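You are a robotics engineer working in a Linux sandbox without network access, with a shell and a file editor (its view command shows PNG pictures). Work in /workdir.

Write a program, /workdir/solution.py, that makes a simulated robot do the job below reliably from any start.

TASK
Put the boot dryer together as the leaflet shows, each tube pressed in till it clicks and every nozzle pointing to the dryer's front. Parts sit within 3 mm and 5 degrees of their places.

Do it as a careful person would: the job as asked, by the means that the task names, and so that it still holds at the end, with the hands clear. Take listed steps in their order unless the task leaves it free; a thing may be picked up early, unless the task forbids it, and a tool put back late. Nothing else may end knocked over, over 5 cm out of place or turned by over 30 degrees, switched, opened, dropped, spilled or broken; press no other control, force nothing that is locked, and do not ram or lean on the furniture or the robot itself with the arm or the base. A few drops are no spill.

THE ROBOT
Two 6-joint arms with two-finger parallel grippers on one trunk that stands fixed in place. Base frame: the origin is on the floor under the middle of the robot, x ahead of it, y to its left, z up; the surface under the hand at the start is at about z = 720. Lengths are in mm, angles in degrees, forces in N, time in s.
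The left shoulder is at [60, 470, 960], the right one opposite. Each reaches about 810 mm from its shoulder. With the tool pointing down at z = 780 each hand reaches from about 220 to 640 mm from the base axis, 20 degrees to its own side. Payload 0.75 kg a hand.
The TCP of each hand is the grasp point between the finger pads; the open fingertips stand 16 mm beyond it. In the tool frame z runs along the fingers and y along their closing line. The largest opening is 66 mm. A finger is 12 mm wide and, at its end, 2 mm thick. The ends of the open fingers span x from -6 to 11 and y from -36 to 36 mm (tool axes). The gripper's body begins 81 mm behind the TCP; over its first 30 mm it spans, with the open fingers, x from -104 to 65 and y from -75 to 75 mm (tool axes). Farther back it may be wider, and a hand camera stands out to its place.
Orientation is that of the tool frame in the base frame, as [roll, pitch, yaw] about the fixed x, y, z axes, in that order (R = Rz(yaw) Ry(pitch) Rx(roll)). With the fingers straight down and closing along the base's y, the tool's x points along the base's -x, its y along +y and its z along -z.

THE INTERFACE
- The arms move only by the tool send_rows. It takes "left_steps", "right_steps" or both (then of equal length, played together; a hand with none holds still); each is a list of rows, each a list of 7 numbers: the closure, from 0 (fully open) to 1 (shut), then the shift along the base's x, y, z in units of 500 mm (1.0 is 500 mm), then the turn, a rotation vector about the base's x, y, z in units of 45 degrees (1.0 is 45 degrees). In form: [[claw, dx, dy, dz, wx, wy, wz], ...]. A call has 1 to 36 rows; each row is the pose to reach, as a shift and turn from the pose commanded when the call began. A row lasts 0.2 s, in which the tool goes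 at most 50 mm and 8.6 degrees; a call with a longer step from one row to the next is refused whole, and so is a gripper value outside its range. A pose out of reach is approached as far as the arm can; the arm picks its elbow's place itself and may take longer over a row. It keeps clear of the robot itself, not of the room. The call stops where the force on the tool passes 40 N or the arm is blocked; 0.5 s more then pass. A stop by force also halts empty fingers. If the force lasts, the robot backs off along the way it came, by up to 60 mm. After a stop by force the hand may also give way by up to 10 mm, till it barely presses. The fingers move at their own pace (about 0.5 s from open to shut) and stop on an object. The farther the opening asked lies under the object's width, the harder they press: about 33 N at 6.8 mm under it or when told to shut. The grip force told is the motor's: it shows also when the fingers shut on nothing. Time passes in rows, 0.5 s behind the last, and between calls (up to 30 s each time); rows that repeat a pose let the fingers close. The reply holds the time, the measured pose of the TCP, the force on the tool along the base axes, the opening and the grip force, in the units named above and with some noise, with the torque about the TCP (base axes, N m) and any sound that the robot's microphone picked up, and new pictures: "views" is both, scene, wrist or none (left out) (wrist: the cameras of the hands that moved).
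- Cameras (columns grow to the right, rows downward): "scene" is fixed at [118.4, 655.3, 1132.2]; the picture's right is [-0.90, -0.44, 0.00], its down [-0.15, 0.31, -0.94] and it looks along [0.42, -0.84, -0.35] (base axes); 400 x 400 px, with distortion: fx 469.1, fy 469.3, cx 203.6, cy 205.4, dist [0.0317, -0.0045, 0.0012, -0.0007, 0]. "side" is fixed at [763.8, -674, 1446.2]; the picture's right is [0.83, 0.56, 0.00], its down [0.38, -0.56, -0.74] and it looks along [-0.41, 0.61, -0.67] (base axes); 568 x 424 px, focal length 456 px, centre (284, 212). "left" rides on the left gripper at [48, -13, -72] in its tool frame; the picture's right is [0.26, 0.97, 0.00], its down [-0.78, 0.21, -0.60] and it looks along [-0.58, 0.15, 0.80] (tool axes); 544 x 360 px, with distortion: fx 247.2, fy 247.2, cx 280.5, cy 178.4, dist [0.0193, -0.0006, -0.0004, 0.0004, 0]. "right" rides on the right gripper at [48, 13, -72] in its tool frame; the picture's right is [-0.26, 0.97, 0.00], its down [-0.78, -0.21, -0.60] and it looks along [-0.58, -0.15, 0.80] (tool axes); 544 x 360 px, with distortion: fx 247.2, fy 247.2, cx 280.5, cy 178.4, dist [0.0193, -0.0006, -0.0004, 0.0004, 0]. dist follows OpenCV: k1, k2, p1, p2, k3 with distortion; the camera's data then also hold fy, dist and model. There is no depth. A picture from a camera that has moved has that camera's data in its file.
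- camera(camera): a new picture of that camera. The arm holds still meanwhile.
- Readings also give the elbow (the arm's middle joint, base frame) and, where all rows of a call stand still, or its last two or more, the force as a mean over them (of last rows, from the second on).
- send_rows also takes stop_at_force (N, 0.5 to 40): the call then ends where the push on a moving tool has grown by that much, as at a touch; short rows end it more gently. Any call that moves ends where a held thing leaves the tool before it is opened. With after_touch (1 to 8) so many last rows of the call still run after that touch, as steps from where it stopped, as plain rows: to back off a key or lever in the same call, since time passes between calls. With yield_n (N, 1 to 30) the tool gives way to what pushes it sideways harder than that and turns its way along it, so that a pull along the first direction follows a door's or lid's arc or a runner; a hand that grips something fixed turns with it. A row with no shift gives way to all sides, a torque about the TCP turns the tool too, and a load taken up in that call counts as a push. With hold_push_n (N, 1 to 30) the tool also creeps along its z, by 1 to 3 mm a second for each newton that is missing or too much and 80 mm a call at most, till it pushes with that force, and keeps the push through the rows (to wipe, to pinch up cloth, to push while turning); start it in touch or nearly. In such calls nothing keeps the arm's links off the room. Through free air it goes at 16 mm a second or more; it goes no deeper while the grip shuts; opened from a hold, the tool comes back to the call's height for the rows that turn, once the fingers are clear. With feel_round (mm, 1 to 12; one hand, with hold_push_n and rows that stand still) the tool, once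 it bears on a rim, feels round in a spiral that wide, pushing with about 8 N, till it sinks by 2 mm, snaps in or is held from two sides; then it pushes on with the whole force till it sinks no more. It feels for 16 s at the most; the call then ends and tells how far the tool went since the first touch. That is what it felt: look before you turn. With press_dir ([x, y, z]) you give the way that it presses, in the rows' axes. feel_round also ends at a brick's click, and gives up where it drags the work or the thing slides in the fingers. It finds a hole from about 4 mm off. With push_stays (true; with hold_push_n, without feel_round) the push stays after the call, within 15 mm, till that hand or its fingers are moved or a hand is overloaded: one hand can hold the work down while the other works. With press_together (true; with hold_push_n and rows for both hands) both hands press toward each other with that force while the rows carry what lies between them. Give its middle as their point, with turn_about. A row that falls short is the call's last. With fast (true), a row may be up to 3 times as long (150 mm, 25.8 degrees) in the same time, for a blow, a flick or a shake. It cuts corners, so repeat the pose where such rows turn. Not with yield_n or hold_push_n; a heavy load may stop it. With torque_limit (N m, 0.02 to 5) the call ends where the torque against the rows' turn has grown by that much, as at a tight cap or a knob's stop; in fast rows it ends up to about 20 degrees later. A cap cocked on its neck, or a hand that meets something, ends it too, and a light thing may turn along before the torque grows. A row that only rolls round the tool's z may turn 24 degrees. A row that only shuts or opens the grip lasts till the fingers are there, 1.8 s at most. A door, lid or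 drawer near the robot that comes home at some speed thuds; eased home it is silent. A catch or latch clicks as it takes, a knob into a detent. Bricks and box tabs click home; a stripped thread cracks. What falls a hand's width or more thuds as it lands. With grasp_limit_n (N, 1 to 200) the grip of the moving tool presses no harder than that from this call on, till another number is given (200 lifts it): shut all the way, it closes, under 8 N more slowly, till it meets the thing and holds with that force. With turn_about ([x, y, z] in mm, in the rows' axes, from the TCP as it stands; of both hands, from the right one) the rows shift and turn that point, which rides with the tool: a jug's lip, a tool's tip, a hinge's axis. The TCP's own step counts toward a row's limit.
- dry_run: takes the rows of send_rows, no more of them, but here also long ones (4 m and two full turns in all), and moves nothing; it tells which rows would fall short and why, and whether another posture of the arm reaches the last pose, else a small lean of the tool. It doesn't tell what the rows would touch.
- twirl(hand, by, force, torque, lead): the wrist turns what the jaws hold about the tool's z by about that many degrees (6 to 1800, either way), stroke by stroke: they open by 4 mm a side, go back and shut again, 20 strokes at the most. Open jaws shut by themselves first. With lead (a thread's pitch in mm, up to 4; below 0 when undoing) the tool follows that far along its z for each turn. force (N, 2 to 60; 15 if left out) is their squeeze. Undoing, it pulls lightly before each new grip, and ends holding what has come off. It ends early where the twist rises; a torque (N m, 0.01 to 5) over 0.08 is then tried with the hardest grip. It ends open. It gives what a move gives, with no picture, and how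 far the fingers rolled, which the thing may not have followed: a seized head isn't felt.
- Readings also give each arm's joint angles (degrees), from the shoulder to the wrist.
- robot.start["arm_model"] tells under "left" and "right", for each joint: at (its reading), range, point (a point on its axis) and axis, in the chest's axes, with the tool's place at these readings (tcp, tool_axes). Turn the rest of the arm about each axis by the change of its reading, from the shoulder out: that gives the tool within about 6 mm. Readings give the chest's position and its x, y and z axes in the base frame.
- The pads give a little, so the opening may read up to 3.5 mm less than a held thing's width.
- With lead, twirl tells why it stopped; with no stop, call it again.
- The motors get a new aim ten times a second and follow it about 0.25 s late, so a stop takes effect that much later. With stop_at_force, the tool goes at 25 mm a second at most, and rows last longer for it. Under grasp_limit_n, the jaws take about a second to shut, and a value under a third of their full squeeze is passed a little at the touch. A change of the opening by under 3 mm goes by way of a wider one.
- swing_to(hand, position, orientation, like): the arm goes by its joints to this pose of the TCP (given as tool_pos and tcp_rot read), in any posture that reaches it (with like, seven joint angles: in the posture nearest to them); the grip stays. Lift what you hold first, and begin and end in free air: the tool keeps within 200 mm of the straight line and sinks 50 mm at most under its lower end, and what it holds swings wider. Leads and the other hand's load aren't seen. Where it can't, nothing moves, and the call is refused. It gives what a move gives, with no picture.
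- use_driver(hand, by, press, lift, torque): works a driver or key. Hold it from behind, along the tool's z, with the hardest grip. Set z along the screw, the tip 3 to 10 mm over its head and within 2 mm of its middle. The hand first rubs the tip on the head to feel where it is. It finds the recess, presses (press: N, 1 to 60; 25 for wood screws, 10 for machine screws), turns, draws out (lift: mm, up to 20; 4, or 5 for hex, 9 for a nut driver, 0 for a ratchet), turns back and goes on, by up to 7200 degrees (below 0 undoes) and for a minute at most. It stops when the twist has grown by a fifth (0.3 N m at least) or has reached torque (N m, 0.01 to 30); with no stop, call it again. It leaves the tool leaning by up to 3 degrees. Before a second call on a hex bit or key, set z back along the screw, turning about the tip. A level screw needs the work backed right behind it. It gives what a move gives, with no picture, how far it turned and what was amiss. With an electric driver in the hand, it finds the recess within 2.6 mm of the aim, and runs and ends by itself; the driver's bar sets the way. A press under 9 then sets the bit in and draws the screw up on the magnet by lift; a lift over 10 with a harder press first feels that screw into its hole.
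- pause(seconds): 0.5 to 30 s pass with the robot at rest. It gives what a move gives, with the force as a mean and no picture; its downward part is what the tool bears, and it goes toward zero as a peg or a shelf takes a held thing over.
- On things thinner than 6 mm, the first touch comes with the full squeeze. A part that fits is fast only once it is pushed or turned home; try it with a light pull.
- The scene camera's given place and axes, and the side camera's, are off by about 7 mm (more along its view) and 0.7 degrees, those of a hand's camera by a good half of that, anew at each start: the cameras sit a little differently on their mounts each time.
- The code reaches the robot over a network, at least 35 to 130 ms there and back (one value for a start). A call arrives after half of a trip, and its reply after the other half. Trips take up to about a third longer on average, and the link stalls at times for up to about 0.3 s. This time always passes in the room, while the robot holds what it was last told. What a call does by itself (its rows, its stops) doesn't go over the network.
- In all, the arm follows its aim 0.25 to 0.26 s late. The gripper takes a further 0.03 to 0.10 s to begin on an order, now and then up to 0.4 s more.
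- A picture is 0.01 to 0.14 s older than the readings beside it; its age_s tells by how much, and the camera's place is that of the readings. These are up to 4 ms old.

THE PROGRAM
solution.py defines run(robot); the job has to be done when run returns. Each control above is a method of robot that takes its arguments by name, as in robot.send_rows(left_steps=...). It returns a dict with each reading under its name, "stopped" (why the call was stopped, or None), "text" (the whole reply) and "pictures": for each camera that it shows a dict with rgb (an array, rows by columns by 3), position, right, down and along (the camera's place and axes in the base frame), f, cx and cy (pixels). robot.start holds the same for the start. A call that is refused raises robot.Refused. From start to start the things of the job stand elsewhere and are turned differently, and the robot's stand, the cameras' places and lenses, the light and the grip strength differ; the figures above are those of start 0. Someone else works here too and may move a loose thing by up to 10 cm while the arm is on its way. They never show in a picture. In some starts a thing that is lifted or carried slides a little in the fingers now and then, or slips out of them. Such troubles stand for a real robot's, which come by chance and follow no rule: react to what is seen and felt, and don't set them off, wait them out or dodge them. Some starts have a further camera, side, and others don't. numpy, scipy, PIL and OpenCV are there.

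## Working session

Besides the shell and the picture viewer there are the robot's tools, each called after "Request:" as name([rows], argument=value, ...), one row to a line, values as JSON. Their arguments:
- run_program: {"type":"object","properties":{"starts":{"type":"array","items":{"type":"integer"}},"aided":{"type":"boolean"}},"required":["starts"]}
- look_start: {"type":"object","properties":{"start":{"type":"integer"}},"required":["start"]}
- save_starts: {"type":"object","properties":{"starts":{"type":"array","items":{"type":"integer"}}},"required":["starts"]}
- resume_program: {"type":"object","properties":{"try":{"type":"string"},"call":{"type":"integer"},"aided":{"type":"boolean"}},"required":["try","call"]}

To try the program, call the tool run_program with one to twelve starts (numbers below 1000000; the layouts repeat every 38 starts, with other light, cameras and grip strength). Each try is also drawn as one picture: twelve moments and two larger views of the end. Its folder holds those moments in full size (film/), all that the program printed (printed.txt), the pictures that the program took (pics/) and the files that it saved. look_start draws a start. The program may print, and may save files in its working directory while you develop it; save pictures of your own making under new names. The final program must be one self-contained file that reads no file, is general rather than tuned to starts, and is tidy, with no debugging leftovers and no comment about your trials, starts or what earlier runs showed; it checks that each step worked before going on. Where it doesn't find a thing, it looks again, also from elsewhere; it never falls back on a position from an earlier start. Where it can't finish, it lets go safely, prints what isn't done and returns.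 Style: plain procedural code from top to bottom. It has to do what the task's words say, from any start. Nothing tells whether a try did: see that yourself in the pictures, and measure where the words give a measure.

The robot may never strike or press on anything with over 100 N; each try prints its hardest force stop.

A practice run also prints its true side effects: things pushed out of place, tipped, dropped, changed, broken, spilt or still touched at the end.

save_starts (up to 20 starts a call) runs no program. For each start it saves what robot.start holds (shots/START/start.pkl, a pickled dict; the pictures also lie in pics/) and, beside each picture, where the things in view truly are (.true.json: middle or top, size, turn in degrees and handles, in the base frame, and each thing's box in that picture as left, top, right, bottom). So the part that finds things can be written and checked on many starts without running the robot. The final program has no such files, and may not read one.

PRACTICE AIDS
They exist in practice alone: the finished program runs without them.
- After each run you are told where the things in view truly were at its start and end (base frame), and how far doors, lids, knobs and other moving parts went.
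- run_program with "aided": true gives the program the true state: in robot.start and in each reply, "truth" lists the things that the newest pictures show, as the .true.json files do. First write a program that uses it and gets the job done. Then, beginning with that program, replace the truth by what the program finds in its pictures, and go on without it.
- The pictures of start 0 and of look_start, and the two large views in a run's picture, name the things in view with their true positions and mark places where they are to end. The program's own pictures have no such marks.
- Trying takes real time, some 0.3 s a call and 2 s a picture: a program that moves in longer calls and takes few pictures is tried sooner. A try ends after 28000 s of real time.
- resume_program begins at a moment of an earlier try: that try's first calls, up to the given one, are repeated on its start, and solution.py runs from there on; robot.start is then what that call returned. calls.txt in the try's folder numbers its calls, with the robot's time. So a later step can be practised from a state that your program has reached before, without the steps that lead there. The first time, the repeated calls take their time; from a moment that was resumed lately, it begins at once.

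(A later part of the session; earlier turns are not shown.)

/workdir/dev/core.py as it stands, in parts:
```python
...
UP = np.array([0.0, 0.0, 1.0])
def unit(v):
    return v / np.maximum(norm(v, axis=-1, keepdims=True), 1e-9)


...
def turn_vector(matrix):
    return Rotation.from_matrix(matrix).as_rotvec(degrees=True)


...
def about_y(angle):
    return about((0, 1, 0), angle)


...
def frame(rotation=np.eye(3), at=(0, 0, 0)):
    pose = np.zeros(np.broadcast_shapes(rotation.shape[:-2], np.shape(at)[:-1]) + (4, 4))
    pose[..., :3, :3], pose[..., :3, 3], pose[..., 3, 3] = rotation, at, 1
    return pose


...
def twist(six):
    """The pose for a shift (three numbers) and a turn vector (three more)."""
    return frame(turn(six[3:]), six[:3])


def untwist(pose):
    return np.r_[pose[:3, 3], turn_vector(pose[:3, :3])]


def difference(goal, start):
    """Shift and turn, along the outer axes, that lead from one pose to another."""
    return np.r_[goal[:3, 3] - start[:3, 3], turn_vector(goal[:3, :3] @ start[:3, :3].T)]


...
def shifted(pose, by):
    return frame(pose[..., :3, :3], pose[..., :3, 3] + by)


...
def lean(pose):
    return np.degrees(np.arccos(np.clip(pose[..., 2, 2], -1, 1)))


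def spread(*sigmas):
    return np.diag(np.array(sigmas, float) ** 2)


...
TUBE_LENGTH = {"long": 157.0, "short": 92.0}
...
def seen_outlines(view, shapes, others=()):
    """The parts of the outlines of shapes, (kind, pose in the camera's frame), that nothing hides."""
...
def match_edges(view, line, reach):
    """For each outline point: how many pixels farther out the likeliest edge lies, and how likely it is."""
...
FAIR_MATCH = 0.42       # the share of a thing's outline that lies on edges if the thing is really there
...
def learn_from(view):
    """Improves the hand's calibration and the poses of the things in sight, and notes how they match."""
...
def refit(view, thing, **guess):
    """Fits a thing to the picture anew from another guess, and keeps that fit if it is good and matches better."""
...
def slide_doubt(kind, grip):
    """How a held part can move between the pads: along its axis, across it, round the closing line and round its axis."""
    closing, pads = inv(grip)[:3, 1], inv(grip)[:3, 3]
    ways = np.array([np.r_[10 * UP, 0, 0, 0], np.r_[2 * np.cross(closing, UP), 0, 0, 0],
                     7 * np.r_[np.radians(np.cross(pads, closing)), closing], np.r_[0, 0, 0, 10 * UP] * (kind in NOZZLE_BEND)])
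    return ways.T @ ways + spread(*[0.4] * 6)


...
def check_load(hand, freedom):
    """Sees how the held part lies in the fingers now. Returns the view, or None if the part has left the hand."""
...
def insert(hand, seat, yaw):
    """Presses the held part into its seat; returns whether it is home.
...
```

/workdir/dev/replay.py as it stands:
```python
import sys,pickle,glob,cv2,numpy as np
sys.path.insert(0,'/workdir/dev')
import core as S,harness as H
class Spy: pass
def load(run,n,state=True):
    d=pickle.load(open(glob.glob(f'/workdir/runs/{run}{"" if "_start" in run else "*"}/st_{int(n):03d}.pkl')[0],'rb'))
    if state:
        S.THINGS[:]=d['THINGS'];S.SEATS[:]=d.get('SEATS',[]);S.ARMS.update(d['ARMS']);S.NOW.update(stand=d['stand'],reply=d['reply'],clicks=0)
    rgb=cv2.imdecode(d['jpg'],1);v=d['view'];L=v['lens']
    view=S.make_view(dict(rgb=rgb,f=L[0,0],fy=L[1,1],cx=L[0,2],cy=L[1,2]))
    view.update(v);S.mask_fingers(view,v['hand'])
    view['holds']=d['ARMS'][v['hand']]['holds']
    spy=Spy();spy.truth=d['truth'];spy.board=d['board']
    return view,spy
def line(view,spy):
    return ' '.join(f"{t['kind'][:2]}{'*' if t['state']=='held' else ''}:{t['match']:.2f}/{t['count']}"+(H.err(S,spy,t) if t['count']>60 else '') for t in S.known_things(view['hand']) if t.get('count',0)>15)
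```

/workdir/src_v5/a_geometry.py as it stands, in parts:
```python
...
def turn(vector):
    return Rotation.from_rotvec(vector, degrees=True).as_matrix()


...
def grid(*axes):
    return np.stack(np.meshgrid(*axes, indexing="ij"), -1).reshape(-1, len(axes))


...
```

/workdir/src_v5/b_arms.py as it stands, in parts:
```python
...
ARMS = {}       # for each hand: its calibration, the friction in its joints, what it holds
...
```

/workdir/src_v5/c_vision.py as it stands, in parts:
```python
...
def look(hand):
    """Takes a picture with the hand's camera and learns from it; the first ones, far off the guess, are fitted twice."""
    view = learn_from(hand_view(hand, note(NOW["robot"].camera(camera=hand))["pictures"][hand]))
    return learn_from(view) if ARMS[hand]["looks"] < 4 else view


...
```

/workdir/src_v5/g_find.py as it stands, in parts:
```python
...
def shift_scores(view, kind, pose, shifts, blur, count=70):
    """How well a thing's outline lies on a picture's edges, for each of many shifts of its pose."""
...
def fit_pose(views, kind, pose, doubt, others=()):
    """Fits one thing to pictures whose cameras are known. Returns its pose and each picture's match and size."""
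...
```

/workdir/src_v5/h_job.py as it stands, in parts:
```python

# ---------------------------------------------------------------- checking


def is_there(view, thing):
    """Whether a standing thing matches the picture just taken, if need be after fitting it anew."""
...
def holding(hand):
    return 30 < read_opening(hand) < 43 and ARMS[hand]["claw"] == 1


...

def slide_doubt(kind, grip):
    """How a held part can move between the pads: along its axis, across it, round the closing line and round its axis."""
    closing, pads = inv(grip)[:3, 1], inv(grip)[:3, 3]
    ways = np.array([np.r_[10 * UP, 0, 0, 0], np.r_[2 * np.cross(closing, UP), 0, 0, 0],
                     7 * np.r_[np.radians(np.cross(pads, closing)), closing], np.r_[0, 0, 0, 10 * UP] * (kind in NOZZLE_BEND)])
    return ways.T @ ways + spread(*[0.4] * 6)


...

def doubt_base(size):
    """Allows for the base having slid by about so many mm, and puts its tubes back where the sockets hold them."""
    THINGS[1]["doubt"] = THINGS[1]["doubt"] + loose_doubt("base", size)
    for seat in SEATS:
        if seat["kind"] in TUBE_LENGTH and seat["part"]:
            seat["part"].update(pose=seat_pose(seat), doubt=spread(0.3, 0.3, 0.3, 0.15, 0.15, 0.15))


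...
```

View /workdir/v/o2.jpg

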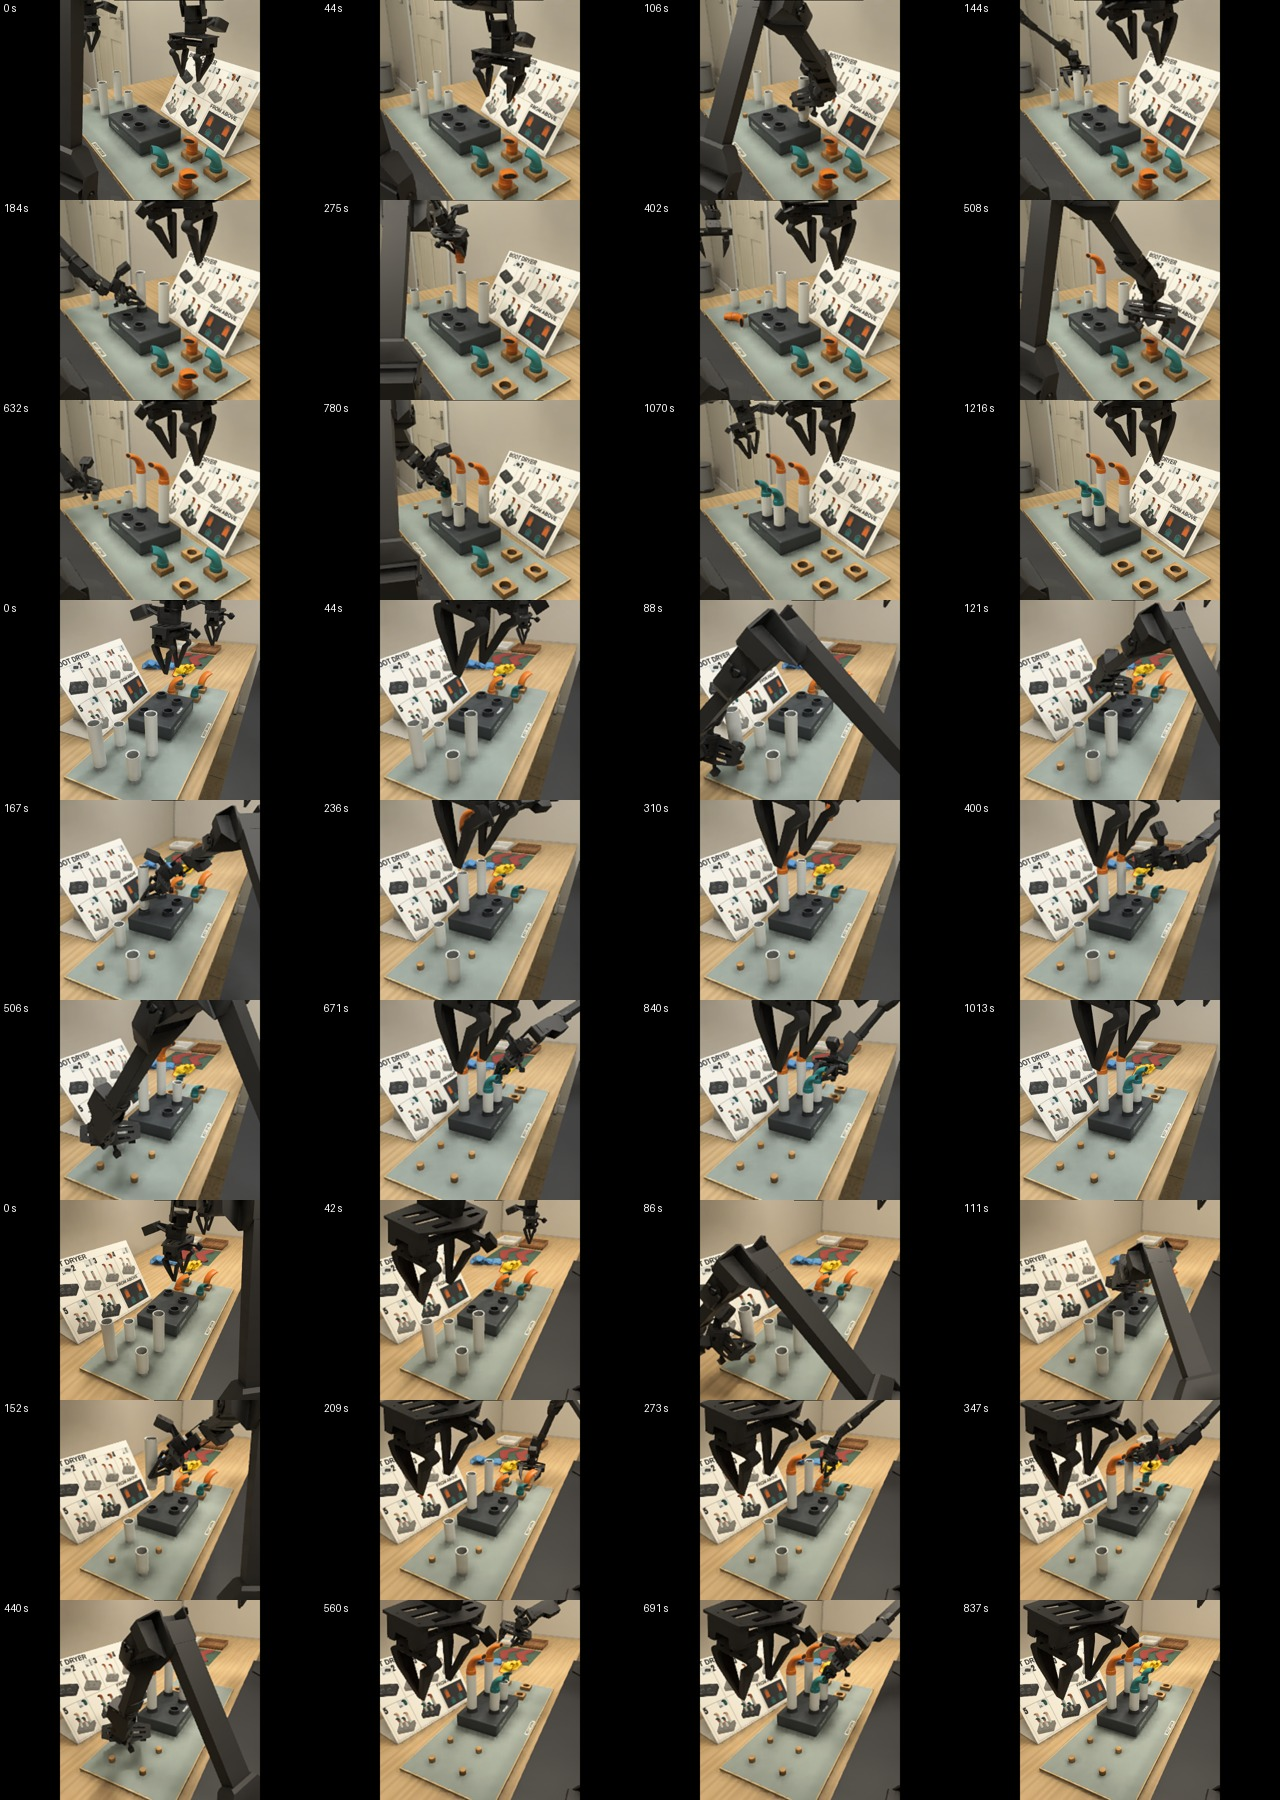

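```bash
cd /workdir; grep -n -B22 'sits_right.*False' runs/018_start72/dbg.txt | grep -v ' mv ' | cut -c1-250 | head -70
```

```text
260- < lower right seat[41.8 -75.0 198.9] 0 6 = True [1.7 -0.1 -2.0] 
261-   #189 look r  [-0.0 0.1 -0.1 0.0 0.0 -0.1] bo:0.83/98 ba:0.79/89(1,-0,-1 y-0.1) lo:0.77/79(0,-0,-1) or*:0.78/94(1,-0,-2 y-0.2 t3/3) te:0.55/26
262- < insert right seat[41.8 -75.0 198.9] 0 = True [1.1 0.2 0.3] 
263-> turn_to right seat[42.4 -75.4 197.6] 0 cpu 150
264- < turn_to right seat[42.4 -75.4 197.6] 0 = None [1.1 0.2 0.3] 
265-> let_go right cpu 150
268-   #192 look r  [-0.1 0.1 -0.1 0.0 -0.0 -0.1] bo:0.77/134 ba:0.72/103(0,-0,-0 y0.1) lo:0.68/59 or:0.67/356(2,1,-3 y0.8) te:0.52/97(0,0,-0 y-3.3)
269: < sits_right seat[42.6 -75.4 197.8] orange@[44.8 -75.0 196.4] 2.35 = False  [2.2 0.4 -1.4] yaw 0.7 lean 0.5
--
516-   #382 look r  [-0.0 0.1 -0.2 0.0 0.0 0.0] bo:0.87/137 ba:0.73/298(0,0,-0 y-0.3) lo:0.63/33 sh:0.63/27 te:0.77/45 sh:0.83/111(-0,0,-1) te*:0.81/378(-0,0,-1 y-0.3 t1/1)
529- < lower right seat[-40.0 -45.0 132.9] 0 7 = True [0.8 0.6 -0.6] 
530-   #395 look r  [0.0 0.0 -0.1 0.0 -0.1 0.0] bo:0.87/133 ba:0.73/269(0,0,-0 y-0.3) lo:0.64/32 sh:0.61/30 te:0.74/42 sh:0.79/86(-0,0,-1) te*:0.81/367(-0,1,-1 y0.2)
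531- < insert right seat[-39.9 -45.0 133.0] 0 = True [0.8 0.3 -0.5] 
532-> turn_to right seat[-40.1 -44.8 133.0] 0 cpu 242
533- < turn_to right seat[-40.1 -44.8 133.0] 0 = None [0.8 0.3 -0.5] 
534-> let_go right cpu 242
537-   #398 look r  [-0.4 0.1 0.4 0.1 -0.0 0.0] bo:0.86/156 ba:0.66/634(0,0,-0 y-0.3) lo:0.67/23 sh:0.65/16 te:0.79/174(1,1,-1 y-0.1) lo:0.64/69(0,-0,-1) sh:0.64/60 or:0.58/211(1,-0,-1 y0.4) te:0.77/290(2,0,-2 y0.3 t1/0)
538: < sits_right seat[-39.6 -44.8 133.0] teal@[-38.0 -44.9 130.7] 2.35 = False  [1.5 -0.1 -2.3] yaw 0.6 lean 1.1
--
567-> turn_to right seat[-38.8 -44.3 132.7] 0 cpu 255
568- < turn_to right seat[-38.8 -44.3 132.7] 0 = None [0.3 0.1 -0.1] 
569-> let_go right cpu 255
572-   #422 look r  [-0.1 0.2 0.1 0.0 0.0 0.0] ba:0.66/348(0,0,-0 y-0.1) lo:0.52/21 sh:0.75/17 te:0.70/71(2,2,-1 y-0.1) lo:0.65/48 sh:0.78/45 or:0.62/146(1,0,-1 y0.8) te:0.69/279(1,-0,-1 y-0.5)
573- < sits_right seat[-38.6 -44.6 132.6] teal@[-38.4 -44.1 132.5] 2.50 = True  [0.2 0.5 -0.1] yaw -0.3 lean 0.4
574- < work_on seat[-39.6 -44.8 133.0] = True  
575-> inspect_dryer  cpu 256
576-> look_over [1.4 0.8 149.9] -40 280 cpu 256
580-   #426 look l  [-0.5 0.2 0.1 -0.2 0.3 -0.1] bo:0.91/165 ba:0.76/915(-0,-1,-0 y-0.1) lo:0.81/76(-0,-1,-1) sh:0.88/29 or:0.78/105(1,0,-2 y-1.5) te:0.74/149(0,-0,-1 y0.5) lo:0.80/71(-1,-0,-1) sh:0.90/45 or:0.73/115(0,-1,-2 y0.9) te:0.75/124(0,-1,-1
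581-> look_over [0.8 -0.3 149.9] 40 280 cpu 259
585-   #430 look r  [-0.0 -0.4 -0.2 0.0 0.1 -0.0] bo:0.84/90 ba:0.61/970(-0,-0,-0 y-0.1) lo:0.58/75(-0,0,-1) sh:0.67/48 or:0.54/154(0,1,-2 y-1.3) te:0.58/125(0,1,-1 y0.2) lo:0.68/79(-0,-0,-1) sh:0.59/19 or:0.64/116(0,-0,-2 y0.9) te:0.57/157(-0,-0,-1 
586-   #430 look r  [-0.1 -0.3 -0.2 -0.0 0.1 0.0] bo:0.84/90 ba:0.64/966(-0,0,0 y-0.2) lo:0.62/82(-0,0,-1) sh:0.69/50 or:0.65/136(2,3,-4 y-1.6 t1/0) te:0.60/127(0,1,-1 y0.0) lo:0.70/78(-0,-0,-1) sh:0.59/20 or:0.64/116(0,-0,-2 y0.9) te:0.59/158(-0,-0,
587- < sits_right seat[42.4 -74.9 58.1] long@[42.5 -75.0 58.1] 3.20 = True  [0.1 -0.1 -0.0] yaw -0.0 lean 0.1
588- < sits_right seat[42.8 75.1 57.7] long@[42.8 75.2 57.8] 3.20 = True  [0.0 0.1 0.1] yaw 0.0 lean 0.1
589: < sits_right seat[42.9 75.4 197.8] orange@[45.1 76.6 195.0] 3.20 = False  [2.3 1.2 -2.8] yaw -0.5 lean 1.0
```

```bash
cd /workdir; grep -n -B16 'sits_right.*3.20 = False' runs/018_start44/dbg.txt | grep -v ' mv ' | cut -c1-330 | head -70
```

```text
555- < sits_right seat[-40.4 -44.8 133.4] teal@[-39.6 -45.3 132.1] 2.35 = True  [0.8 -0.5 -1.3] yaw 0.2 lean 0.6
556- < work_on seat? = True  
557-> inspect_dryer  cpu 229
558-> look_over [-0.2 0.4 150.4] -40 280 cpu 229
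562-   #407 look l  [-0.2 0.1 -0.1 0.0 0.0 -0.1] bo:0.80/191 ba:0.62/908(1,-0,0 y0.0) lo:0.75/70(1,-0,-1) sh:0.71/53 or:0.52/139(0,0,-1 y0.2) te:0.58/171(1,-1,-1 y0.3) lo:0.61/75(1,0,-1) sh:0.71/44 or:0.62/125(1,-1,-1 y2.3) te:0.60/83(1,-1,-1 y1.7)
563-   #407 look l  [-0.2 0.1 0.0 0.0 0.0 -0.0] bo:0.80/191 ba:0.64/898(1,-0,0 y-0.0) lo:0.74/70(1,-0,-1) sh:0.71/53 or:0.66/132(5,-1,-3 y1.2 t2/0) te:0.58/166(1,-1,-1 y0.3) lo:0.63/82(1,0,-1) sh:0.73/44 or:0.63/123(1,-2,-1 y2.6) te:0.62/81(1,-1,-1 y1.9)
564-> look_over [0.8 -0.0 150.4] 40 280 cpu 233
568-   #411 look r  [0.4 -0.2 -0.3 0.1 0.1 -0.0] bo:0.87/95 ba:0.67/913(0,0,0 y-0.0) lo:0.71/69(0,-0,-0) sh:0.87/18 or:0.66/141(1,1,-3 y1.5 t2/0) te:0.68/100(-0,-0,-1 y0.0) lo:0.70/74(1,1,-1) sh:0.80/49 or:0.67/99(-0,-1,-0 y1.6) te:0.58/152(0,-0,-0 y0.6)
569- < sits_right seat[42.3 -74.9 58.5] long@[42.3 -75.0 58.7] 3.20 = True  [0.1 -0.1 0.2] yaw 0.0 lean 0.1
570- < sits_right seat[42.4 75.1 58.2] long@[42.4 75.4 58.2] 3.20 = True  [0.0 0.2 0.0] yaw -0.0 lean 0.1
571: < sits_right seat[42.6 75.7 198.2] orange@[43.3 76.6 195.7] 3.20 = False  [0.7 1.0 -2.5] yaw 3.5 lean 1.5
--
606-   #433 look l  [0.1 -0.1 -0.1 0.0 -0.0 0.0] ba:0.68/156(0,0,1 y-0.1) lo:0.63/19 or:0.76/116(1,-3,-0 y-0.8 t2/0) te:0.74/18 lo:0.63/51 or:0.64/50 te:0.96/18
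607- < sits_right seat[42.6 75.3 198.7] orange@[42.7 73.4 198.1] 2.50 = True  [0.1 -2.0 -0.6] yaw 1.3 lean 1.6
608- < work_on seat[42.6 75.7 198.2] = True  
609-> inspect_dryer  cpu 248
610-> look_over [0.5 0.4 150.8] -40 280 cpu 248
613-   #436 look l  [-0.1 0.1 -0.1 0.0 -0.0 0.0] bo:0.80/190 ba:0.61/912(0,0,1 y-0.0) lo:0.73/71(1,0,-0) sh:0.72/51 or:0.54/142(0,0,-0 y1.1) te:0.56/168(0,1,-1 y0.2) lo:0.60/74(1,0,-0) sh:0.75/47 or:0.62/123(1,-2,-1 y3.4) te:0.60/87(0,-1,-0 y0.9)
614-   #436 look l  [-0.2 0.1 0.1 0.0 -0.0 0.0] bo:0.80/190 ba:0.63/901(0,0,1 y-0.0) lo:0.74/71(1,-0,-0) sh:0.72/52 or:0.63/132(3,-0,-3 y1.1 t2/0) te:0.58/166(1,0,-1 y0.3) lo:0.62/81(1,0,-0) sh:0.75/47 or:0.62/123(1,-2,-1 y3.8) te:0.58/82(0,-1,-0 y1.0)
615-> look_over [0.7 0.1 150.8] 40 280 cpu 251
619-   #440 look r  [0.3 -0.1 -0.1 0.1 0.1 -0.0] bo:0.88/90 ba:0.68/915(0,0,1 y-0.0) lo:0.70/73(0,-0,-0) sh:0.83/16 or:0.64/140(1,1,-3 y1.4 t1/0) te:0.71/110(-0,1,-1 y0.1) lo:0.72/75(1,0,-0) sh:0.82/47 or:0.58/99(0,-1,-1 y3.0) te:0.64/152(-0,-0,0 y0.4)
620- < sits_right seat[42.2 -74.9 58.8] long@[42.3 -75.1 58.9] 3.20 = True  [0.0 -0.2 0.1] yaw 0.0 lean 0.1
621- < sits_right seat[42.4 75.1 58.6] long@[42.3 75.3 58.5] 3.20 = True  [-0.0 0.2 -0.0] yaw 0.0 lean 0.2
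622: < sits_right seat[42.6 75.5 198.5] orange@[43.4 76.5 195.7] 3.20 = False  [0.7 0.9 -2.8] yaw 3.4 lean 1.4
--
658- < sits_right seat[42.9 75.2 198.7] orange@[43.1 72.9 198.2] 2.65 = True  [0.1 -2.3 -0.5] yaw 1.4 lean 1.3
659- < work_on seat[42.6 75.5 198.5] = True  
660-> inspect_dryer  cpu 266
661-> look_over [0.8 0.2 151.0] -40 280 cpu 266
664-   #465 look l  [-0.0 0.1 -0.0 0.0 -0.1 0.0] bo:0.80/189 ba:0.62/904(0,0,1 y-0.1) lo:0.74/72(0,-0,-0) sh:0.73/51 or:0.53/148(0,-0,-0 y1.5) te:0.56/165(0,0,-1 y0.3) lo:0.61/74(1,0,-0) sh:0.76/46 or:0.65/118(1,-2,-1 y4.3) te:0.61/83(-0,-1,0 y0.6)
665-   #465 look l  [-0.1 0.1 0.1 0.0 -0.1 0.0] bo:0.80/189 ba:0.64/896(0,0,1 y-0.1) lo:0.74/73(1,-0,-0) sh:0.72/51 or:0.61/136(2,-0,-2 y0.6 t1/0) te:0.58/164(1,0,-1 y0.4) lo:0.63/78(1,0,-0) sh:0.76/47 or:0.65/118(1,-2,-1 y4.4) te:0.62/83(-0,-1,0 y0.5)
666-> look_over [0.7 0.0 151.0] 40 280 cpu 269
670-   #469 look r  [0.1 -0.2 -0.1 0.1 0.1 -0.0] bo:0.87/91 ba:0.70/896(0,0,1 y-0.0) lo:0.73/74(0,-0,-0) sh:0.83/21 or:0.73/128(0,1,-2 y0.2) te:0.73/111(-0,1,-1 y0.2) lo:0.73/74(0,0,-0) sh:0.80/48 or:0.56/89(1,-2,-1 y4.0) te:0.63/151(-0,-0,0 y0.3)
671- < sits_right seat[42.2 -74.9 58.9] long@[42.2 -75.0 59.0] 3.20 = True  [0.0 -0.1 0.1] yaw 0.0 lean 0.1
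672- < sits_right seat[42.3 75.1 58.7] long@[42.3 75.2 58.7] 3.20 = True  [-0.0 0.1 -0.0] yaw 0.0 lean 0.1
673- < sits_right seat[42.6 75.4 198.7] orange@[43.8 76.8 197.4] 3.20 = True  [1.3 1.4 -1.3] yaw 2.2 lean 0.7
674: < sits_right seat[42.5 -75.1 199.0] orange@[43.6 -76.0 197.9] 3.20 = False  [1.2 -0.9 -1.1] yaw 4.0 lean 0.6
```

```bash
cd /workdir; cat tools/swing.py; cat > /tmp/t1.py <<'EOF'
import sys;sys.path.insert(0,'/workdir/dev')
from replay import *
from core import *
import core
np.set_printoptions(suppress=True,precision=1,linewidth=200)
v,spy=load('018_start69',165)
part=v['holds'];g0=part['grip'].copy()
print('grip',g0[:3,3],turn_vector(g0[:3,:3]),'best',part['best'])
u=[u for u in spy.truth if 'orange' in u['name']];print(u)
learn_from(v);print(line(v,spy))
for w in (1,1,2,2):
    d=slide_doubt('orange',part['grip'])*w*w
    refit(v,part,doubt=d);print(w,line(v,spy))
# brute force
best=[]
for ang in range(-30,31,5):
  for dx in range(-6,25,3):
    for dz in range(-9,10,3):
        g=shifted(frame(about_y(ang),(3,0,6))@frame(at=(-3,0,-6))@g0,(dx,0,dz))
        l,=seen_outlines(v,[('orange',v['mount']@g)])
        o,w=match_edges(v,l,2.5);best.append((w.sum()/(len(w)+20),ang,dx,dz,g))
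best.sort(key=lambda b:-b[0])
for b in best[:5]:
    refit(v,part,grip=b[4],doubt=spread(1,1,1,1,1,1));print(b[:4],line(v,spy),untwist(inv(g0)@part['grip']),difference(part['grip'],g0))
EOF
python /tmp/t1.py
```

```text
import sys,time;sys.path.insert(0,'/workdir/dev')
import replay as R,core as S
run=sys.argv[1]
for n in sys.argv[2:]:
    view,spy=R.load(run,n)
    for t in S.THINGS:
        if t['state']=='fitted': t['state']='fast'
    S.look=lambda hand:S.learn_from(view)
    t0=time.time();S.check_load(view['hand'],1.5)
    print(n,view['sure'],R.line(view,spy),round(time.time()-t0,1))
grip [30.4  0.4 10.7] [  8.5 -99.4  -6.9] best 0.7486068690653698
[{'name': 'orange nozzle', 'centre': [561.0, -155.0, 781.0], 'size': [42.0, 71.0, 95.0], 'yaw': -55.0, 'tilt': 0, 'foot_top_z': [734.0, 829.0]}, {'name': 'orange nozzle', 'centre': [537.0, 146.0, 1071.0], 'size': [42.0, 71.0, 95.0], 'yaw': -96.0, 'tilt': 13, 'foot_top_z': [1016.0, 1127.0]}]
or*:0.21/301(5,2,13 y6.2 t6/13)
1 or*:0.21/301(5,2,13 y6.2 t6/13)
1 or*:0.21/301(5,2,13 y6.2 t6/13)
2 or*:0.21/301(5,2,13 y6.2 t6/13)
2 or*:0.21/301(5,2,13 y6.2 t6/13)
(np.float64(0.45633101146971405), -15, -6, -3) or*:0.21/301(5,2,13 y6.2 t6/13) [ 0.  0.  0. -0. -0. -0.] [0. 0. 0. 0. 0. 0.]
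(np.float64(0.45018764140439005), -5, -3, -3) or*:0.21/301(5,2,13 y6.2 t6/13) [ 0.  0.  0. -0. -0. -0.] [0. 0. 0. 0. 0. 0.]
(np.float64(0.4427115106437073), -15, -6, 0) or*:0.21/301(5,2,13 y6.2 t6/13) [ 0.  0.  0. -0. -0. -0.] [0. 0. 0. 0. 0. 0.]
(np.float64(0.4403473484869195), -10, -3, -3) or*:0.21/301(5,2,13 y6.2 t6/13) [ 0.  0.  0. -0. -0. -0.] [0. 0. 0. 0. 0. 0.]
(np.float64(0.4316826756989023), -10, -3, -6) or*:0.21/301(5,2,13 y6.2 t6/13) [ 0.  0.  0. -0. -0. -0.] [0. 0. 0. 0. 0. 0.]
```

```bash
cd /workdir; cat > /tmp/t1.py <<'EOF'
import sys;sys.path.insert(0,'/workdir/dev')
from replay import *
from core import *
import core
np.set_printoptions(suppress=True,precision=1,linewidth=200)
v,spy=load('018_start69',165)
part=v['holds'];g0=part['grip'].copy()
learn_from(v);print(line(v,spy))
rng=np.random.default_rng(0)
P=frame(at=(3,0,6))
best=[]
for k in range(2500):
        six=rng.normal(size=6)*(5,1,4,7,7,7)+(10,0,0,0,0,0)
        g=P@twist(six)@inv(P)@g0
        l,=seen_outlines(v,[('orange',v['mount']@g)])
        o,w=match_edges(v,l,2.5);best.append((w.sum()/(len(w)+20),six,g))
best.sort(key=lambda b:-b[0])
for b in best[:6]:
    refit(v,part,grip=b[2],doubt=spread(1,1,1,1,1,1));print(b[:2],line(v,spy),untwist(inv(P)@part['grip']@inv(g0)@P))
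print(v['tool'][:3,:3].T@UP)
EOF
time python /tmp/t1.py
```

```text
or*:0.21/301(5,2,13 y6.2 t6/13)
(np.float64(0.6813366742648841), array([11.8,  1.1,  0.8, 14.5, -6.2, 12.9])) or*:0.63/275(1,2,-1 y-10.0 t13/13) [12.2  0.7 -1.6 13.9 -7.5 12.9]
(np.float64(0.5567456815863581), array([12.9, -0.1, -0.5,  4.7, -4.8, 14.6])) or*:0.76/268(0,-0,-1 y-1.2 t12/13) [12.3  0.7 -1.5  5.4 -7.7 10.6]
(np.float64(0.5545731225202746), array([ 11.5,   1.3,  -0.9,   2.7, -10.7,   6. ])) or*:0.76/268(0,-0,-1 y-1.2 t12/13) [12.3  0.7 -1.5  5.4 -7.7 10.6]
(np.float64(0.5511777768074578), array([13.7,  0.2, -2.3,  0.7, -5.8,  7.6])) or*:0.76/268(0,-0,-1 y-1.2 t12/13) [12.3  0.7 -1.5  5.4 -7.7 10.6]
(np.float64(0.5503446444441938), array([12.6, -0.1,  1. , 10.7, -1.9, 12.5])) or*:0.76/268(0,-0,-1 y-1.2 t12/13) [12.3  0.7 -1.5  5.4 -7.7 10.6]
(np.float64(0.5461632459742436), array([13.1,  1.5,  0.6,  5.1, -3.4,  4.8])) or*:0.76/268(0,-0,-1 y-1.2 t12/13) [12.3  0.7 -1.5  5.4 -7.7 10.6]
[-1.  -0.1 -0.1]
real	0m33.450s
user	0m27.366s
sys	0m0.721s
```

```bash
cd /workdir; cat > tools/slides.py <<'EOF'
# lists the changes of the in-hand pose between consecutive saved states (tool frame, about the pads)
import sys,glob,pickle,numpy as np
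sys.path.insert(0,'/workdir/dev')
from core import *
np.set_printoptions(suppress=True,precision=1,linewidth=200)
P=frame(at=(3,0,6))
for run in sorted(r for a in sys.argv[1:] for r in glob.glob(f'runs/{a}*')):
    last=None
    for f in sorted(glob.glob(run+'/st_*.pkl')):
        d=pickle.load(open(f,'rb'));h=d['view']['hand'];p=d['ARMS'][h]['holds']
        if p is None: last=None;continue
        if last is not None:
            six=untwist(inv(P)@p['grip']@inv(last)@P)
            if np.abs(six).max()>4.5:
                R=Rotation.from_euler('xyz',d['reply'][h+'_tcp_rot'],degrees=True).as_matrix()
                print(run[5:],f[-7:-4],p['kind'],six,'down',(-R[2]*10).round(),'axis',(p['grip'][:3,2]*10).round(),'m',round(p.get('match',0),2),'w',d['reply'][h+'_grip_width'])
        last=p['grip']
EOF
python tools/slides.py 016 017 018
```

```text
016_start17 318 teal [0.9 0.3 0.4 4.  0.1 5.4] down [6. 1. 8.] axis [-6. -0. -8.] m 0.87 w 35.5
016_start18 215 orange [ -8.   0.  12.   0. 122.  -0.] down [4. 0. 9.] axis [-6. -0.  8.] m 0.41 w 35.6
017_start42 193 orange [-0.7 -1.4  0.3 -1.6  5.5 -1.4] down [ 4. -0.  9.] axis [-4. -0. -9.] m 0.59 w 35.3
017_start42 291 short [ 3.2 -0.1  2.6  0.4  4.9 -0.6] down [ 8. -0.  6.] axis [-8.  0. -6.] m 0.71 w 35.8
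017_start49 148 orange [-0.2 -0.   0.8  0.9 -0.8  4.5] down [ 4. -0.  9.] axis [-3.  0. -9.] m 0.63 w 35.5
017_start54 102 orange [-10.8  -0.1  -9.9  23.1 128.   -5.6] down [ 7. -0.  8.] axis [-2. -0. 10.] m 0.15 w 35.6
017_start60 079 long [ 6.8  0.   4.1 -0.  -0.1  0. ] down [9. 1. 4.] axis [-9. -0. -5.] m 0.81 w 35.3
017_start60 112 orange [ 2.7 -1.  -5.4  2.  -8.5  8.1] down [5. 0. 9.] axis [-4. -1. -9.] m 0.62 w 35.5
017_start61 158 orange [-0.  -0.1  0.8  0.8  1.2  5.9] down [ 2.  0. 10.] axis [ -2.   0. -10.] m 0.78 w 35.4
017_start61 245 short [ 5.2 -0.1  1.7 -0.1 -1.5  0.7] down [9. 0. 3.] axis [-9.  0. -4.] m 0.83 w 34.7
017_start73 030 long [11.6 -0.4  9.7  0.1 -2.4 -0.2] down [9. 0. 5.] axis [-8.  0. -6.] m 0.71 w 34.6
017_start74 104 orange [  10.8   -1.4   15.    -1.8 -113.2    1.4] down [ 5. -0.  9.] axis [-5. -0. -9.] m 0.63 w 35.4
018_start40 195 short [ 0.7  0.3 -0.6 -4.6  0.7 -3.4] down [ 8. -1.  6.] axis [-8. -0. -6.] m 0.73 w 35.4
018_start40 323 teal [ 0.3 -0.1  0.4  4.3 -0.4  4.7] down [ 6. -1.  8.] axis [-6.  0. -8.] m 0.86 w 35.3
018_start43 027 long [  0.5  -1.6  12.   -1.3 -78.    0.2] down [ 9. -0.  5.] axis [  3.  -0. -10.] m 0.64 w 34.8
018_start43 029 long [ 7.8  0.9  6.   1.2 76.2 -0.4] down [ 9. -0.  5.] axis [-9. -0. -5.] m 0.64 w 34.8
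018_start43 339 teal [-0.1  0.5  0.4 -4.6  0.7 -7. ] down [6. 0. 8.] axis [-6.  0. -8.] m 0.85 w 35.3
018_start44 184 orange [ -4.    0.   16.    0.1 122.    0. ] down [4. 0. 9.] axis [-6. -0.  8.] m 0.33 w 35.3
018_start44 205 orange [ 0.1 -0.1 -0.9 -5.  -0.1 -1. ] down [ 8. -0.  5.] axis [-9. -0. -5.] m 0.8 w 35.4
018_start64 113 orange [ 4.6  0.   0.6 -1.7  1.4 -1. ] down [10. -0.  3.] axis [-9. -0. -3.] m 0.8 w 34.8
018_start68 264 short [ 5.  -0.1  4.2  1.4  3.   0.2] down [ 8. -0.  6.] axis [-8.  0. -6.] m 0.64 w 35.8
018_start68 352 teal [10.9 -0.7  9.5  2.1 -5.7 -2.2] down [6. 0. 8.] axis [-6.  1. -8.] m 0.75 w 34.9
018_start69 167 orange [12. -0.  0.  0. 34. -0.] down [10. -0.  1.] axis [-9. -0.  4.] m 0.3 w 33.9
018_start69 173 orange [ 0.1 -0.  -1.7  0.  -8.   0. ] down [10. -0.  1.] axis [-10.  -0.   3.] m 0.29 w 33.9
018_start69 175 orange [-10.8  -0.   -5.3   0.  -26.    0. ] down [10. -0.  1.] axis [-10.  -0.  -2.] m 0.29 w 33.9
018_start69 177 orange [12. -0.  8.  0. 42. -0.] down [10. -0.  1.] axis [-8. -0.  5.] m 0.31 w 33.9
018_start69 180 orange [  2.7   0.  -19.   -0.  -16.   -0. ] down [10. -1.  1.] axis [-10.  -0.   3.] m 0.28 w 33.9
018_start69 182 orange [-14.3  -0.    1.9   0.  -26.    0. ] down [10.  2.  0.] axis [-10.  -0.  -2.] m 0.28 w 33.9
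018_start69 184 orange [12. -0. 16.  0. 74. -0.] down [10. -0.  1.] axis [-4. -0.  9.] m 0.35 w 33.9
018_start69 186 orange [ 12.1  -0.  -15.9  -0.  -74.    0. ] down [10.  0.  1.] axis [-10.  -0.  -2.] m 0.35 w 33.9
018_start69 188 orange [-4. -0.  0.  0. -6. -0.] down [10. -0.  1.] axis [-10.  -0.  -3.] m 0.3 w 33.9
018_start69 190 orange [ 4.   0.  -0.4  0.   6.  -0. ] down [10. -1.  1.] axis [-10.  -0.  -2.] m 0.3 w 33.9
018_start69 192 orange [ 4. -0.  0.  0. 18. -0.] down [10. -0.  1.] axis [-10.  -0.   1.] m 0.3 w 34.1
018_start69 194 orange [ -3.8   0.   -1.2   0.  -18.   -0. ] down [ 1.  1. 10.] axis [-10.  -0.  -2.] m 0.3 w 33.6
018_start69 342 orange [ 0.2  0.1 -1.3 -7.  -1.  -1.6] down [9. 1. 3.] axis [-9. -0. -4.] m 0.78 w 35.4
```

```bash
cd /workdir; cat > tools/slide_test.py <<'EOF'
# perturbs the believed grip on real pictures and counts how often check_load finds the true one again
import sys,time,glob,pickle,os;sys.path.insert(0,'/workdir/dev')
import replay as R,core as S
from core import *
np.set_printoptions(suppress=True,precision=1,linewidth=200)
if not os.path.exists('/tmp/held.pkl'):
    L=[]
    for f in sorted(glob.glob('runs/01[78]*/st_*.pkl')):
        d=pickle.load(open(f,'rb'));p=d['ARMS'][d['view']['hand']]['holds']
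        if p is not None and p['best']>0.6: L.append((f.split('/')[1],int(f[-7:-4]),p['kind']))
    pickle.dump(L,open('/tmp/held.pkl','wb'))
L=pickle.load(open('/tmp/held.pkl','rb'));rng=np.random.default_rng(int(sys.argv[1]));N=int(sys.argv[2]);ok=0;n=0;wrong=0;t0=time.time();P=frame(at=(3,0,6))
for k in rng.permutation(len(L)):
    run,c,kind=L[k];view,spy=R.load(run,c);p=view['holds'];learn_from(view);m=p['match'];g=p['grip'].copy()
    down=-view['tool'][2,:3]*[1,0,1]*rng.uniform(4,16);rot=unit(rng.normal(size=3))*rng.uniform(0,14)
    if kind in TUBE_LENGTH: rot=rot*[0.2,1,0.2]
    if m<0.55 or p['count']<100: continue
    view,spy=R.load(run,c);p=view['holds'];p['grip']=inv(P@twist(np.r_[down,rot])@inv(P))@g
    S.look=lambda hand:S.learn_from(view)
    check_load(view['hand'],1.5);e=untwist(inv(g)@p['grip'])
    if kind in TUBE_LENGTH: e[5]=0;e[3:5]=lean(inv(g)@p['grip'])
    good=norm(e[:3])<2.2 and norm(e[3:])<3.5;ok+=good;n+=1;wrong+=(not good) and p['match']>FAIR_MATCH
    if not good: print(run,c,kind,f'{m:.2f}->{p["match"]:.2f}',down,rot,'err',e,flush=True)
    if n==N: break
print(ok,'of',n,'wrong but believed',wrong,round(time.time()-t0))
EOF
(python tools/slide_test.py 0 60 > /tmp/s0.txt & python tools/slide_test.py 1 60 > /tmp/s1.txt; wait); cat /tmp/s0.txt /tmp/s1.txt
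```

```text
018_start72 319 teal 0.74->0.44 [7.3 0.  9.2] [-3.  -0.9 -7.3] err [ 1.9  0.3 -2.   2.   1.1 -3.5]
017_start62 113 orange 0.81->0.55 [ 2.4  0.  13.4] [-3.3 -0.5  2. ] err [ 3.4 -0.7  7.2  0.6 -1.7  3.5]
018_start72 450 orange 0.85->0.78 [11.7 -0.   2.1] [-7.   6.8 -8.2] err [ 1.1 -2.4  1.6 -3.7 -2.   2. ]
017_start60 30 long 0.74->0.43 [4.7 0.  9.7] [-0.2  5.2  0.3] err [ 1.9  6.6 10.4  5.7  5.7  0. ]
018_start64 342 teal 0.89->0.51 [ 4.4 -0.   5.2] [ 9.7  6.8 -5.4] err [  0.1   3.7  -1.5   5.9   3.7 -10.1]
018_start43 72 long 0.79->0.79 [ 2.  -0.   5.4] [-0.9 -1.5  0.2] err [-0.8 -1.3  4.1  1.2  1.2  0. ]
017_start45 348 teal 0.80->0.50 [ 5.2 -0.   6.2] [ 3.4 -2.5 -0.9] err [-1.3  1.7 -2.   3.   5.9 -4.5]
018_start43 216 orange 0.70->0.38 [ 4.6 -0.  12.3] [-1.8 -0.4  0.3] err [-0.1 -0.7 13.1 -1.7  0.4 -0.3]
018_start68 116 orange 0.81->0.51 [10.2 -0.   3.5] [-2.9  0.4 -1.7] err [10.5  3.9 17.5  3.5 -4.1 -5.4]
018_start72 27 long 0.80->0.79 [ 4.7 -0.   0.8] [-2.1  3.7  0.8] err [ 0.1 -3.4 -0.3  1.5  1.5  0. ]
018_start42 161 orange 0.72->0.43 [ 3.9 -0.  10.5] [ 0.1 -0.3 -0.3] err [-3.4  0.9  6.6  2.2  1.   0.1]
017_start44 164 orange 0.67->0.26 [ 5.2 -0.  14. ] [ 6.5 -1.3 -8.1] err [-0.2  2.3 15.1  8.9  1.4 -5.4]
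017_start60 187 orange 0.68->0.53 [ 3.6 -0.   9.9] [ 3.   1.2 -1. ] err [-0.   0.4 -0.1  0.8  0.1 12.9]
47 of 60 wrong but believed 11 305
017_start39 75 long 0.85->0.50 [12.4 -0.   7.1] [-0.5  1.9  0.1] err [ 0.8  0.1 13.9  0.6  0.6  0. ]
017_start74 406 teal 0.85->0.67 [ 3.6 -0.   4.2] [ 8.2  7.4 -7. ] err [-0.2  1.1 -0.1  3.   0.2 -5.4]
017_start42 392 teal 0.88->0.23 [10.1 -0.  11.8] [5.3 0.7 5.7] err [ 0.2  0.4 15.6  0.3 -0.8  7.8]
018_start44 160 orange 0.77->0.62 [ 4.2 -0.  11.4] [ 1.5 -1.4 -0.2] err [ 0.1  0.5 -0.   1.1 -0.3  7.9]
018_start68 109 orange 0.80->0.54 [ 9.3 -0.   2.2] [-0.5 -0.5  0.3] err [ 9.5  3.6 17.8  3.2 -6.6 -4.3]
017_start60 32 long 0.81->0.57 [ 5.5  0.  14.9] [-0.2  4.3 -1.5] err [ 0.1  0.4 13.   0.9  0.9  0. ]
018_start54 120 orange 0.68->0.59 [7.7 0.  9. ] [-10.3  -3.8   0.8] err [ -0.8  -0.6   0.9  -2.3  -1.  -22.5]
018_start43 112 orange 0.86->0.63 [-0.5  0.  13.1] [4.5 2.9 4. ] err [ 1.1 -2.5  6.7 -2.8  1.3  1.5]
018_start64 189 orange 0.70->0.58 [ 4.3  0.  11.7] [1.8 7.1 6.2] err [-0.6  0.2  1.9 -0.3 -1.2  7.1]
017_start62 107 orange 0.78->0.50 [1.2 0.  6.7] [-5.1 11.1  4.8] err [-15.4   3.8 -19.5   4.7  25.5  -2.3]
018_start44 163 orange 0.77->0.76 [2.4 0.  6.4] [-3.5 -5.8 -5.5] err [-0.3 -0.   0.6 -0.3 -0.2 -8.4]
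017_start54 197 orange 0.74->0.52 [2.8 0.  7.9] [3.9 2.8 4. ] err [-0.4  0.7  1.1  1.7 -1.   8.8]
017_start39 118 orange 0.82->0.56 [11.5  0.   4.2] [-7.9  1.   6.8] err [ 9.3  5.3 19.4  4.4 -9.8 -7.8]
017_start61 129 orange 0.87->0.44 [14.4  0.   5.8] [ 3.9 -2.7 -2.1] err [-3.5 -0.8 13.2  0.4  7.2  2.7]
018_start65 365 teal 0.87->0.18 [ 8.4  0.  10. ] [ -1.2 -13.2   1.4] err [-4.3 -0.6 13.9 -1.6 13.2  0.3]
017_start61 362 teal 0.87->0.30 [7.8 0.  9.5] [-4.5 -1.8  9.9] err [-0.4 -2.8 12.5 -9.8  1.7  4.8]
018_start41 131 orange 0.88->0.84 [6.1 0.  2.3] [-2.7  8.8 -1.4] err [ 2.2  1.2  1.8  2.5 -5.5 -1.3]
018_start41 166 orange 0.71->0.40 [2.  0.  5.3] [ 5.5 -3.9  0.1] err [-2.   2.6  5.8  5.1  3.9  2.1]
017_start67 149 orange 0.81->0.69 [ 5.6  0.  13.1] [ 1.  -4.7 -4.4] err [ 0.1  0.8 -0.   1.9 -0.1 -6.8]
017_start61 243 short 0.83->0.87 [ 5.9 -0.   2.2] [ 0.5 -4.7  0.4] err [2.1 0.9 0.2 2.3 2.3 0. ]
40 of 60 wrong but believed 16 320
```

```bash
cd /workdir; python - <<'EOF'
p='src/h_job.py';s=open(p).read()
i=s.index('def slide_doubt(');j=s.index('def doubt_base(')
s=s[:i]+'''def likely_grips(view, part, turns):
    """Poses in the hand of a part that has slid and turned between the pads, fitted to the picture, the best first."""
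    view, kind = dict(view, camera=view["mount"]), part["kind"]
    grips = frame(turn(turns), PADS) @ frame(at=-PADS) @ part["grip"]
    shifts = grid(np.arange(-12, 13, 2), [0], np.arange(-12, 13, 2)) - 6 * view["tool"][2, :3] * (1, 0, 1)
    scores = np.array([shift_scores(view, kind, grip, shifts, 3, 150) for grip in grips])
    fits = [fit_pose([view], kind, shifted(grips[k], shifts[scores[k].argmax()]), spread(2, 2, 2, 2, 2, 3))
            for k in np.argsort(-scores.max(1))[:12]]
    return [grip for grip, quality in sorted(fits, key=lambda fit: -fit[1][0, 0] / (fit[1][0, 1] + 20))]


def check_load(hand, freedom):
    """Sees how the held part lies in the fingers now. Returns the view, or None if the part has left the hand."""
    if not holding(hand):
        return None
    part = ARMS[hand]["holds"]
    part["doubt"] = part["doubt"] + spread(0.7, 0.7, 1, 1, 1, 1) * freedom ** 2
    view = look(hand)
    twists = np.random.default_rng(0).normal(size=(160, 3)) * np.linspace(0, 1, 160)[:, None] ** 0.5 * 7
    swings = np.outer(np.arange(-150, 151, 6), (0, 1, 0))
    for turns, enough in ((twists, max(0.66, part["best"] - 0.08)), (swings, FAIR_MATCH), (-twists, 0.55)):
        if part["match"] < enough:
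            refit(view, part, grip=likely_grips(view, part, turns)[0], doubt=spread(*[1] * 6))
    part["best"] = part["match"]
    return view if holding(hand) else None


'''+s[j:]
s=s.replace('''# ---------------------------------------------------------------- checking

''','''# ---------------------------------------------------------------- checking

PADS = np.array([3.0, 0, 6])        # the point between the finger pads, in the tool's frame
''',1)
open(p,'w').write(s)
EOF
sh dev/build.sh; (python tools/slide_test.py 0 60 > /tmp/s0.txt & python tools/slide_test.py 1 60 > /tmp/s1.txt; wait); cat /tmp/s0.txt /tmp/s1.txt
```

```text
018_start72 319 teal 0.74->0.69 [7.3 0.  9.2] [-3.  -0.9 -7.3] err [-0.   0.2 -0.1  1.5  0.2 -3.6]
018_start72 450 orange 0.85->0.83 [11.7 -0.   2.1] [-7.   6.8 -8.2] err [ 0.4 -2.3  1.2 -2.7 -0.7  2. ]
018_start43 72 long 0.79->0.79 [ 2.  -0.   5.4] [-0.9 -1.5  0.2] err [-0.8 -1.3  4.1  1.2  1.2  0. ]
017_start45 348 teal 0.80->0.53 [ 5.2 -0.   6.2] [ 3.4 -2.5 -0.9] err [-1.2  0.  -2.1  0.6  5.9 -0.5]
018_start72 27 long 0.80->0.79 [ 4.7 -0.   0.8] [-2.1  3.7  0.8] err [ 0.1 -3.4 -0.3  1.5  1.5  0. ]
017_start44 164 orange 0.67->0.63 [ 5.2 -0.  14. ] [ 6.5 -1.3 -8.1] err [ 1.4  0.1 -2.8  1.   1.  -6.4]
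017_start60 187 orange 0.68->0.53 [ 3.6 -0.   9.9] [ 3.   1.2 -1. ] err [-0.   0.4 -0.1  0.8  0.1 12.9]
53 of 60 wrong but believed 7 295
018_start44 160 orange 0.77->0.64 [ 4.2 -0.  11.4] [ 1.5 -1.4 -0.2] err [ 0.5 -0.  -1.1  0.4  0.3  8.1]
018_start54 120 orange 0.68->0.67 [7.7 0.  9. ] [-10.3  -3.8   0.8] err [  0.   -0.4  -0.2  -1.2   0.1 -29.8]
017_start54 284 orange 0.81->0.78 [13.8  0.   2.2] [-3.5 -6.5  0.4] err [ 2.7 -0.8  1.7 -0.6 -3.1 -0.7]
018_start64 189 orange 0.70->0.58 [ 4.3  0.  11.7] [1.8 7.1 6.2] err [-0.6  0.2  1.9 -0.3 -1.2  7.1]
017_start62 107 orange 0.78->0.45 [1.2 0.  6.7] [-5.1 11.1  4.8] err [-15.1   4.  -19.5   6.1  25.    4.7]
018_start44 163 orange 0.77->0.68 [2.4 0.  6.4] [-3.5 -5.8 -5.5] err [-1.4  0.1  2.5 -0.5 -0.2 -6.4]
017_start54 197 orange 0.74->0.59 [2.8 0.  7.9] [3.9 2.8 4. ] err [ 1.8 -0.1 -4.1  1.   2.  16. ]
017_start61 129 orange 0.87->0.44 [14.4  0.   5.8] [ 3.9 -2.7 -2.1] err [-3.5 -0.8 13.2  0.4  7.2  2.7]
018_start41 131 orange 0.88->0.84 [6.1 0.  2.3] [-2.7  8.8 -1.4] err [ 2.2  1.2  1.8  2.5 -5.5 -1.3]
018_start41 166 orange 0.71->0.61 [2.  0.  5.3] [ 5.5 -3.9  0.1] err [ 1.3 -0.2 -2.3  0.4  0.3  7.6]
017_start67 149 orange 0.81->0.73 [ 5.6  0.  13.1] [ 1.  -4.7 -4.4] err [ 0.7  0.2 -1.6  0.7  0.5  5.9]
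017_start61 243 short 0.83->0.88 [ 5.9 -0.   2.2] [ 0.5 -4.7  0.4] err [2.3 0.9 0.1 2.6 2.6 0. ]
48 of 60 wrong but believed 12 305
```

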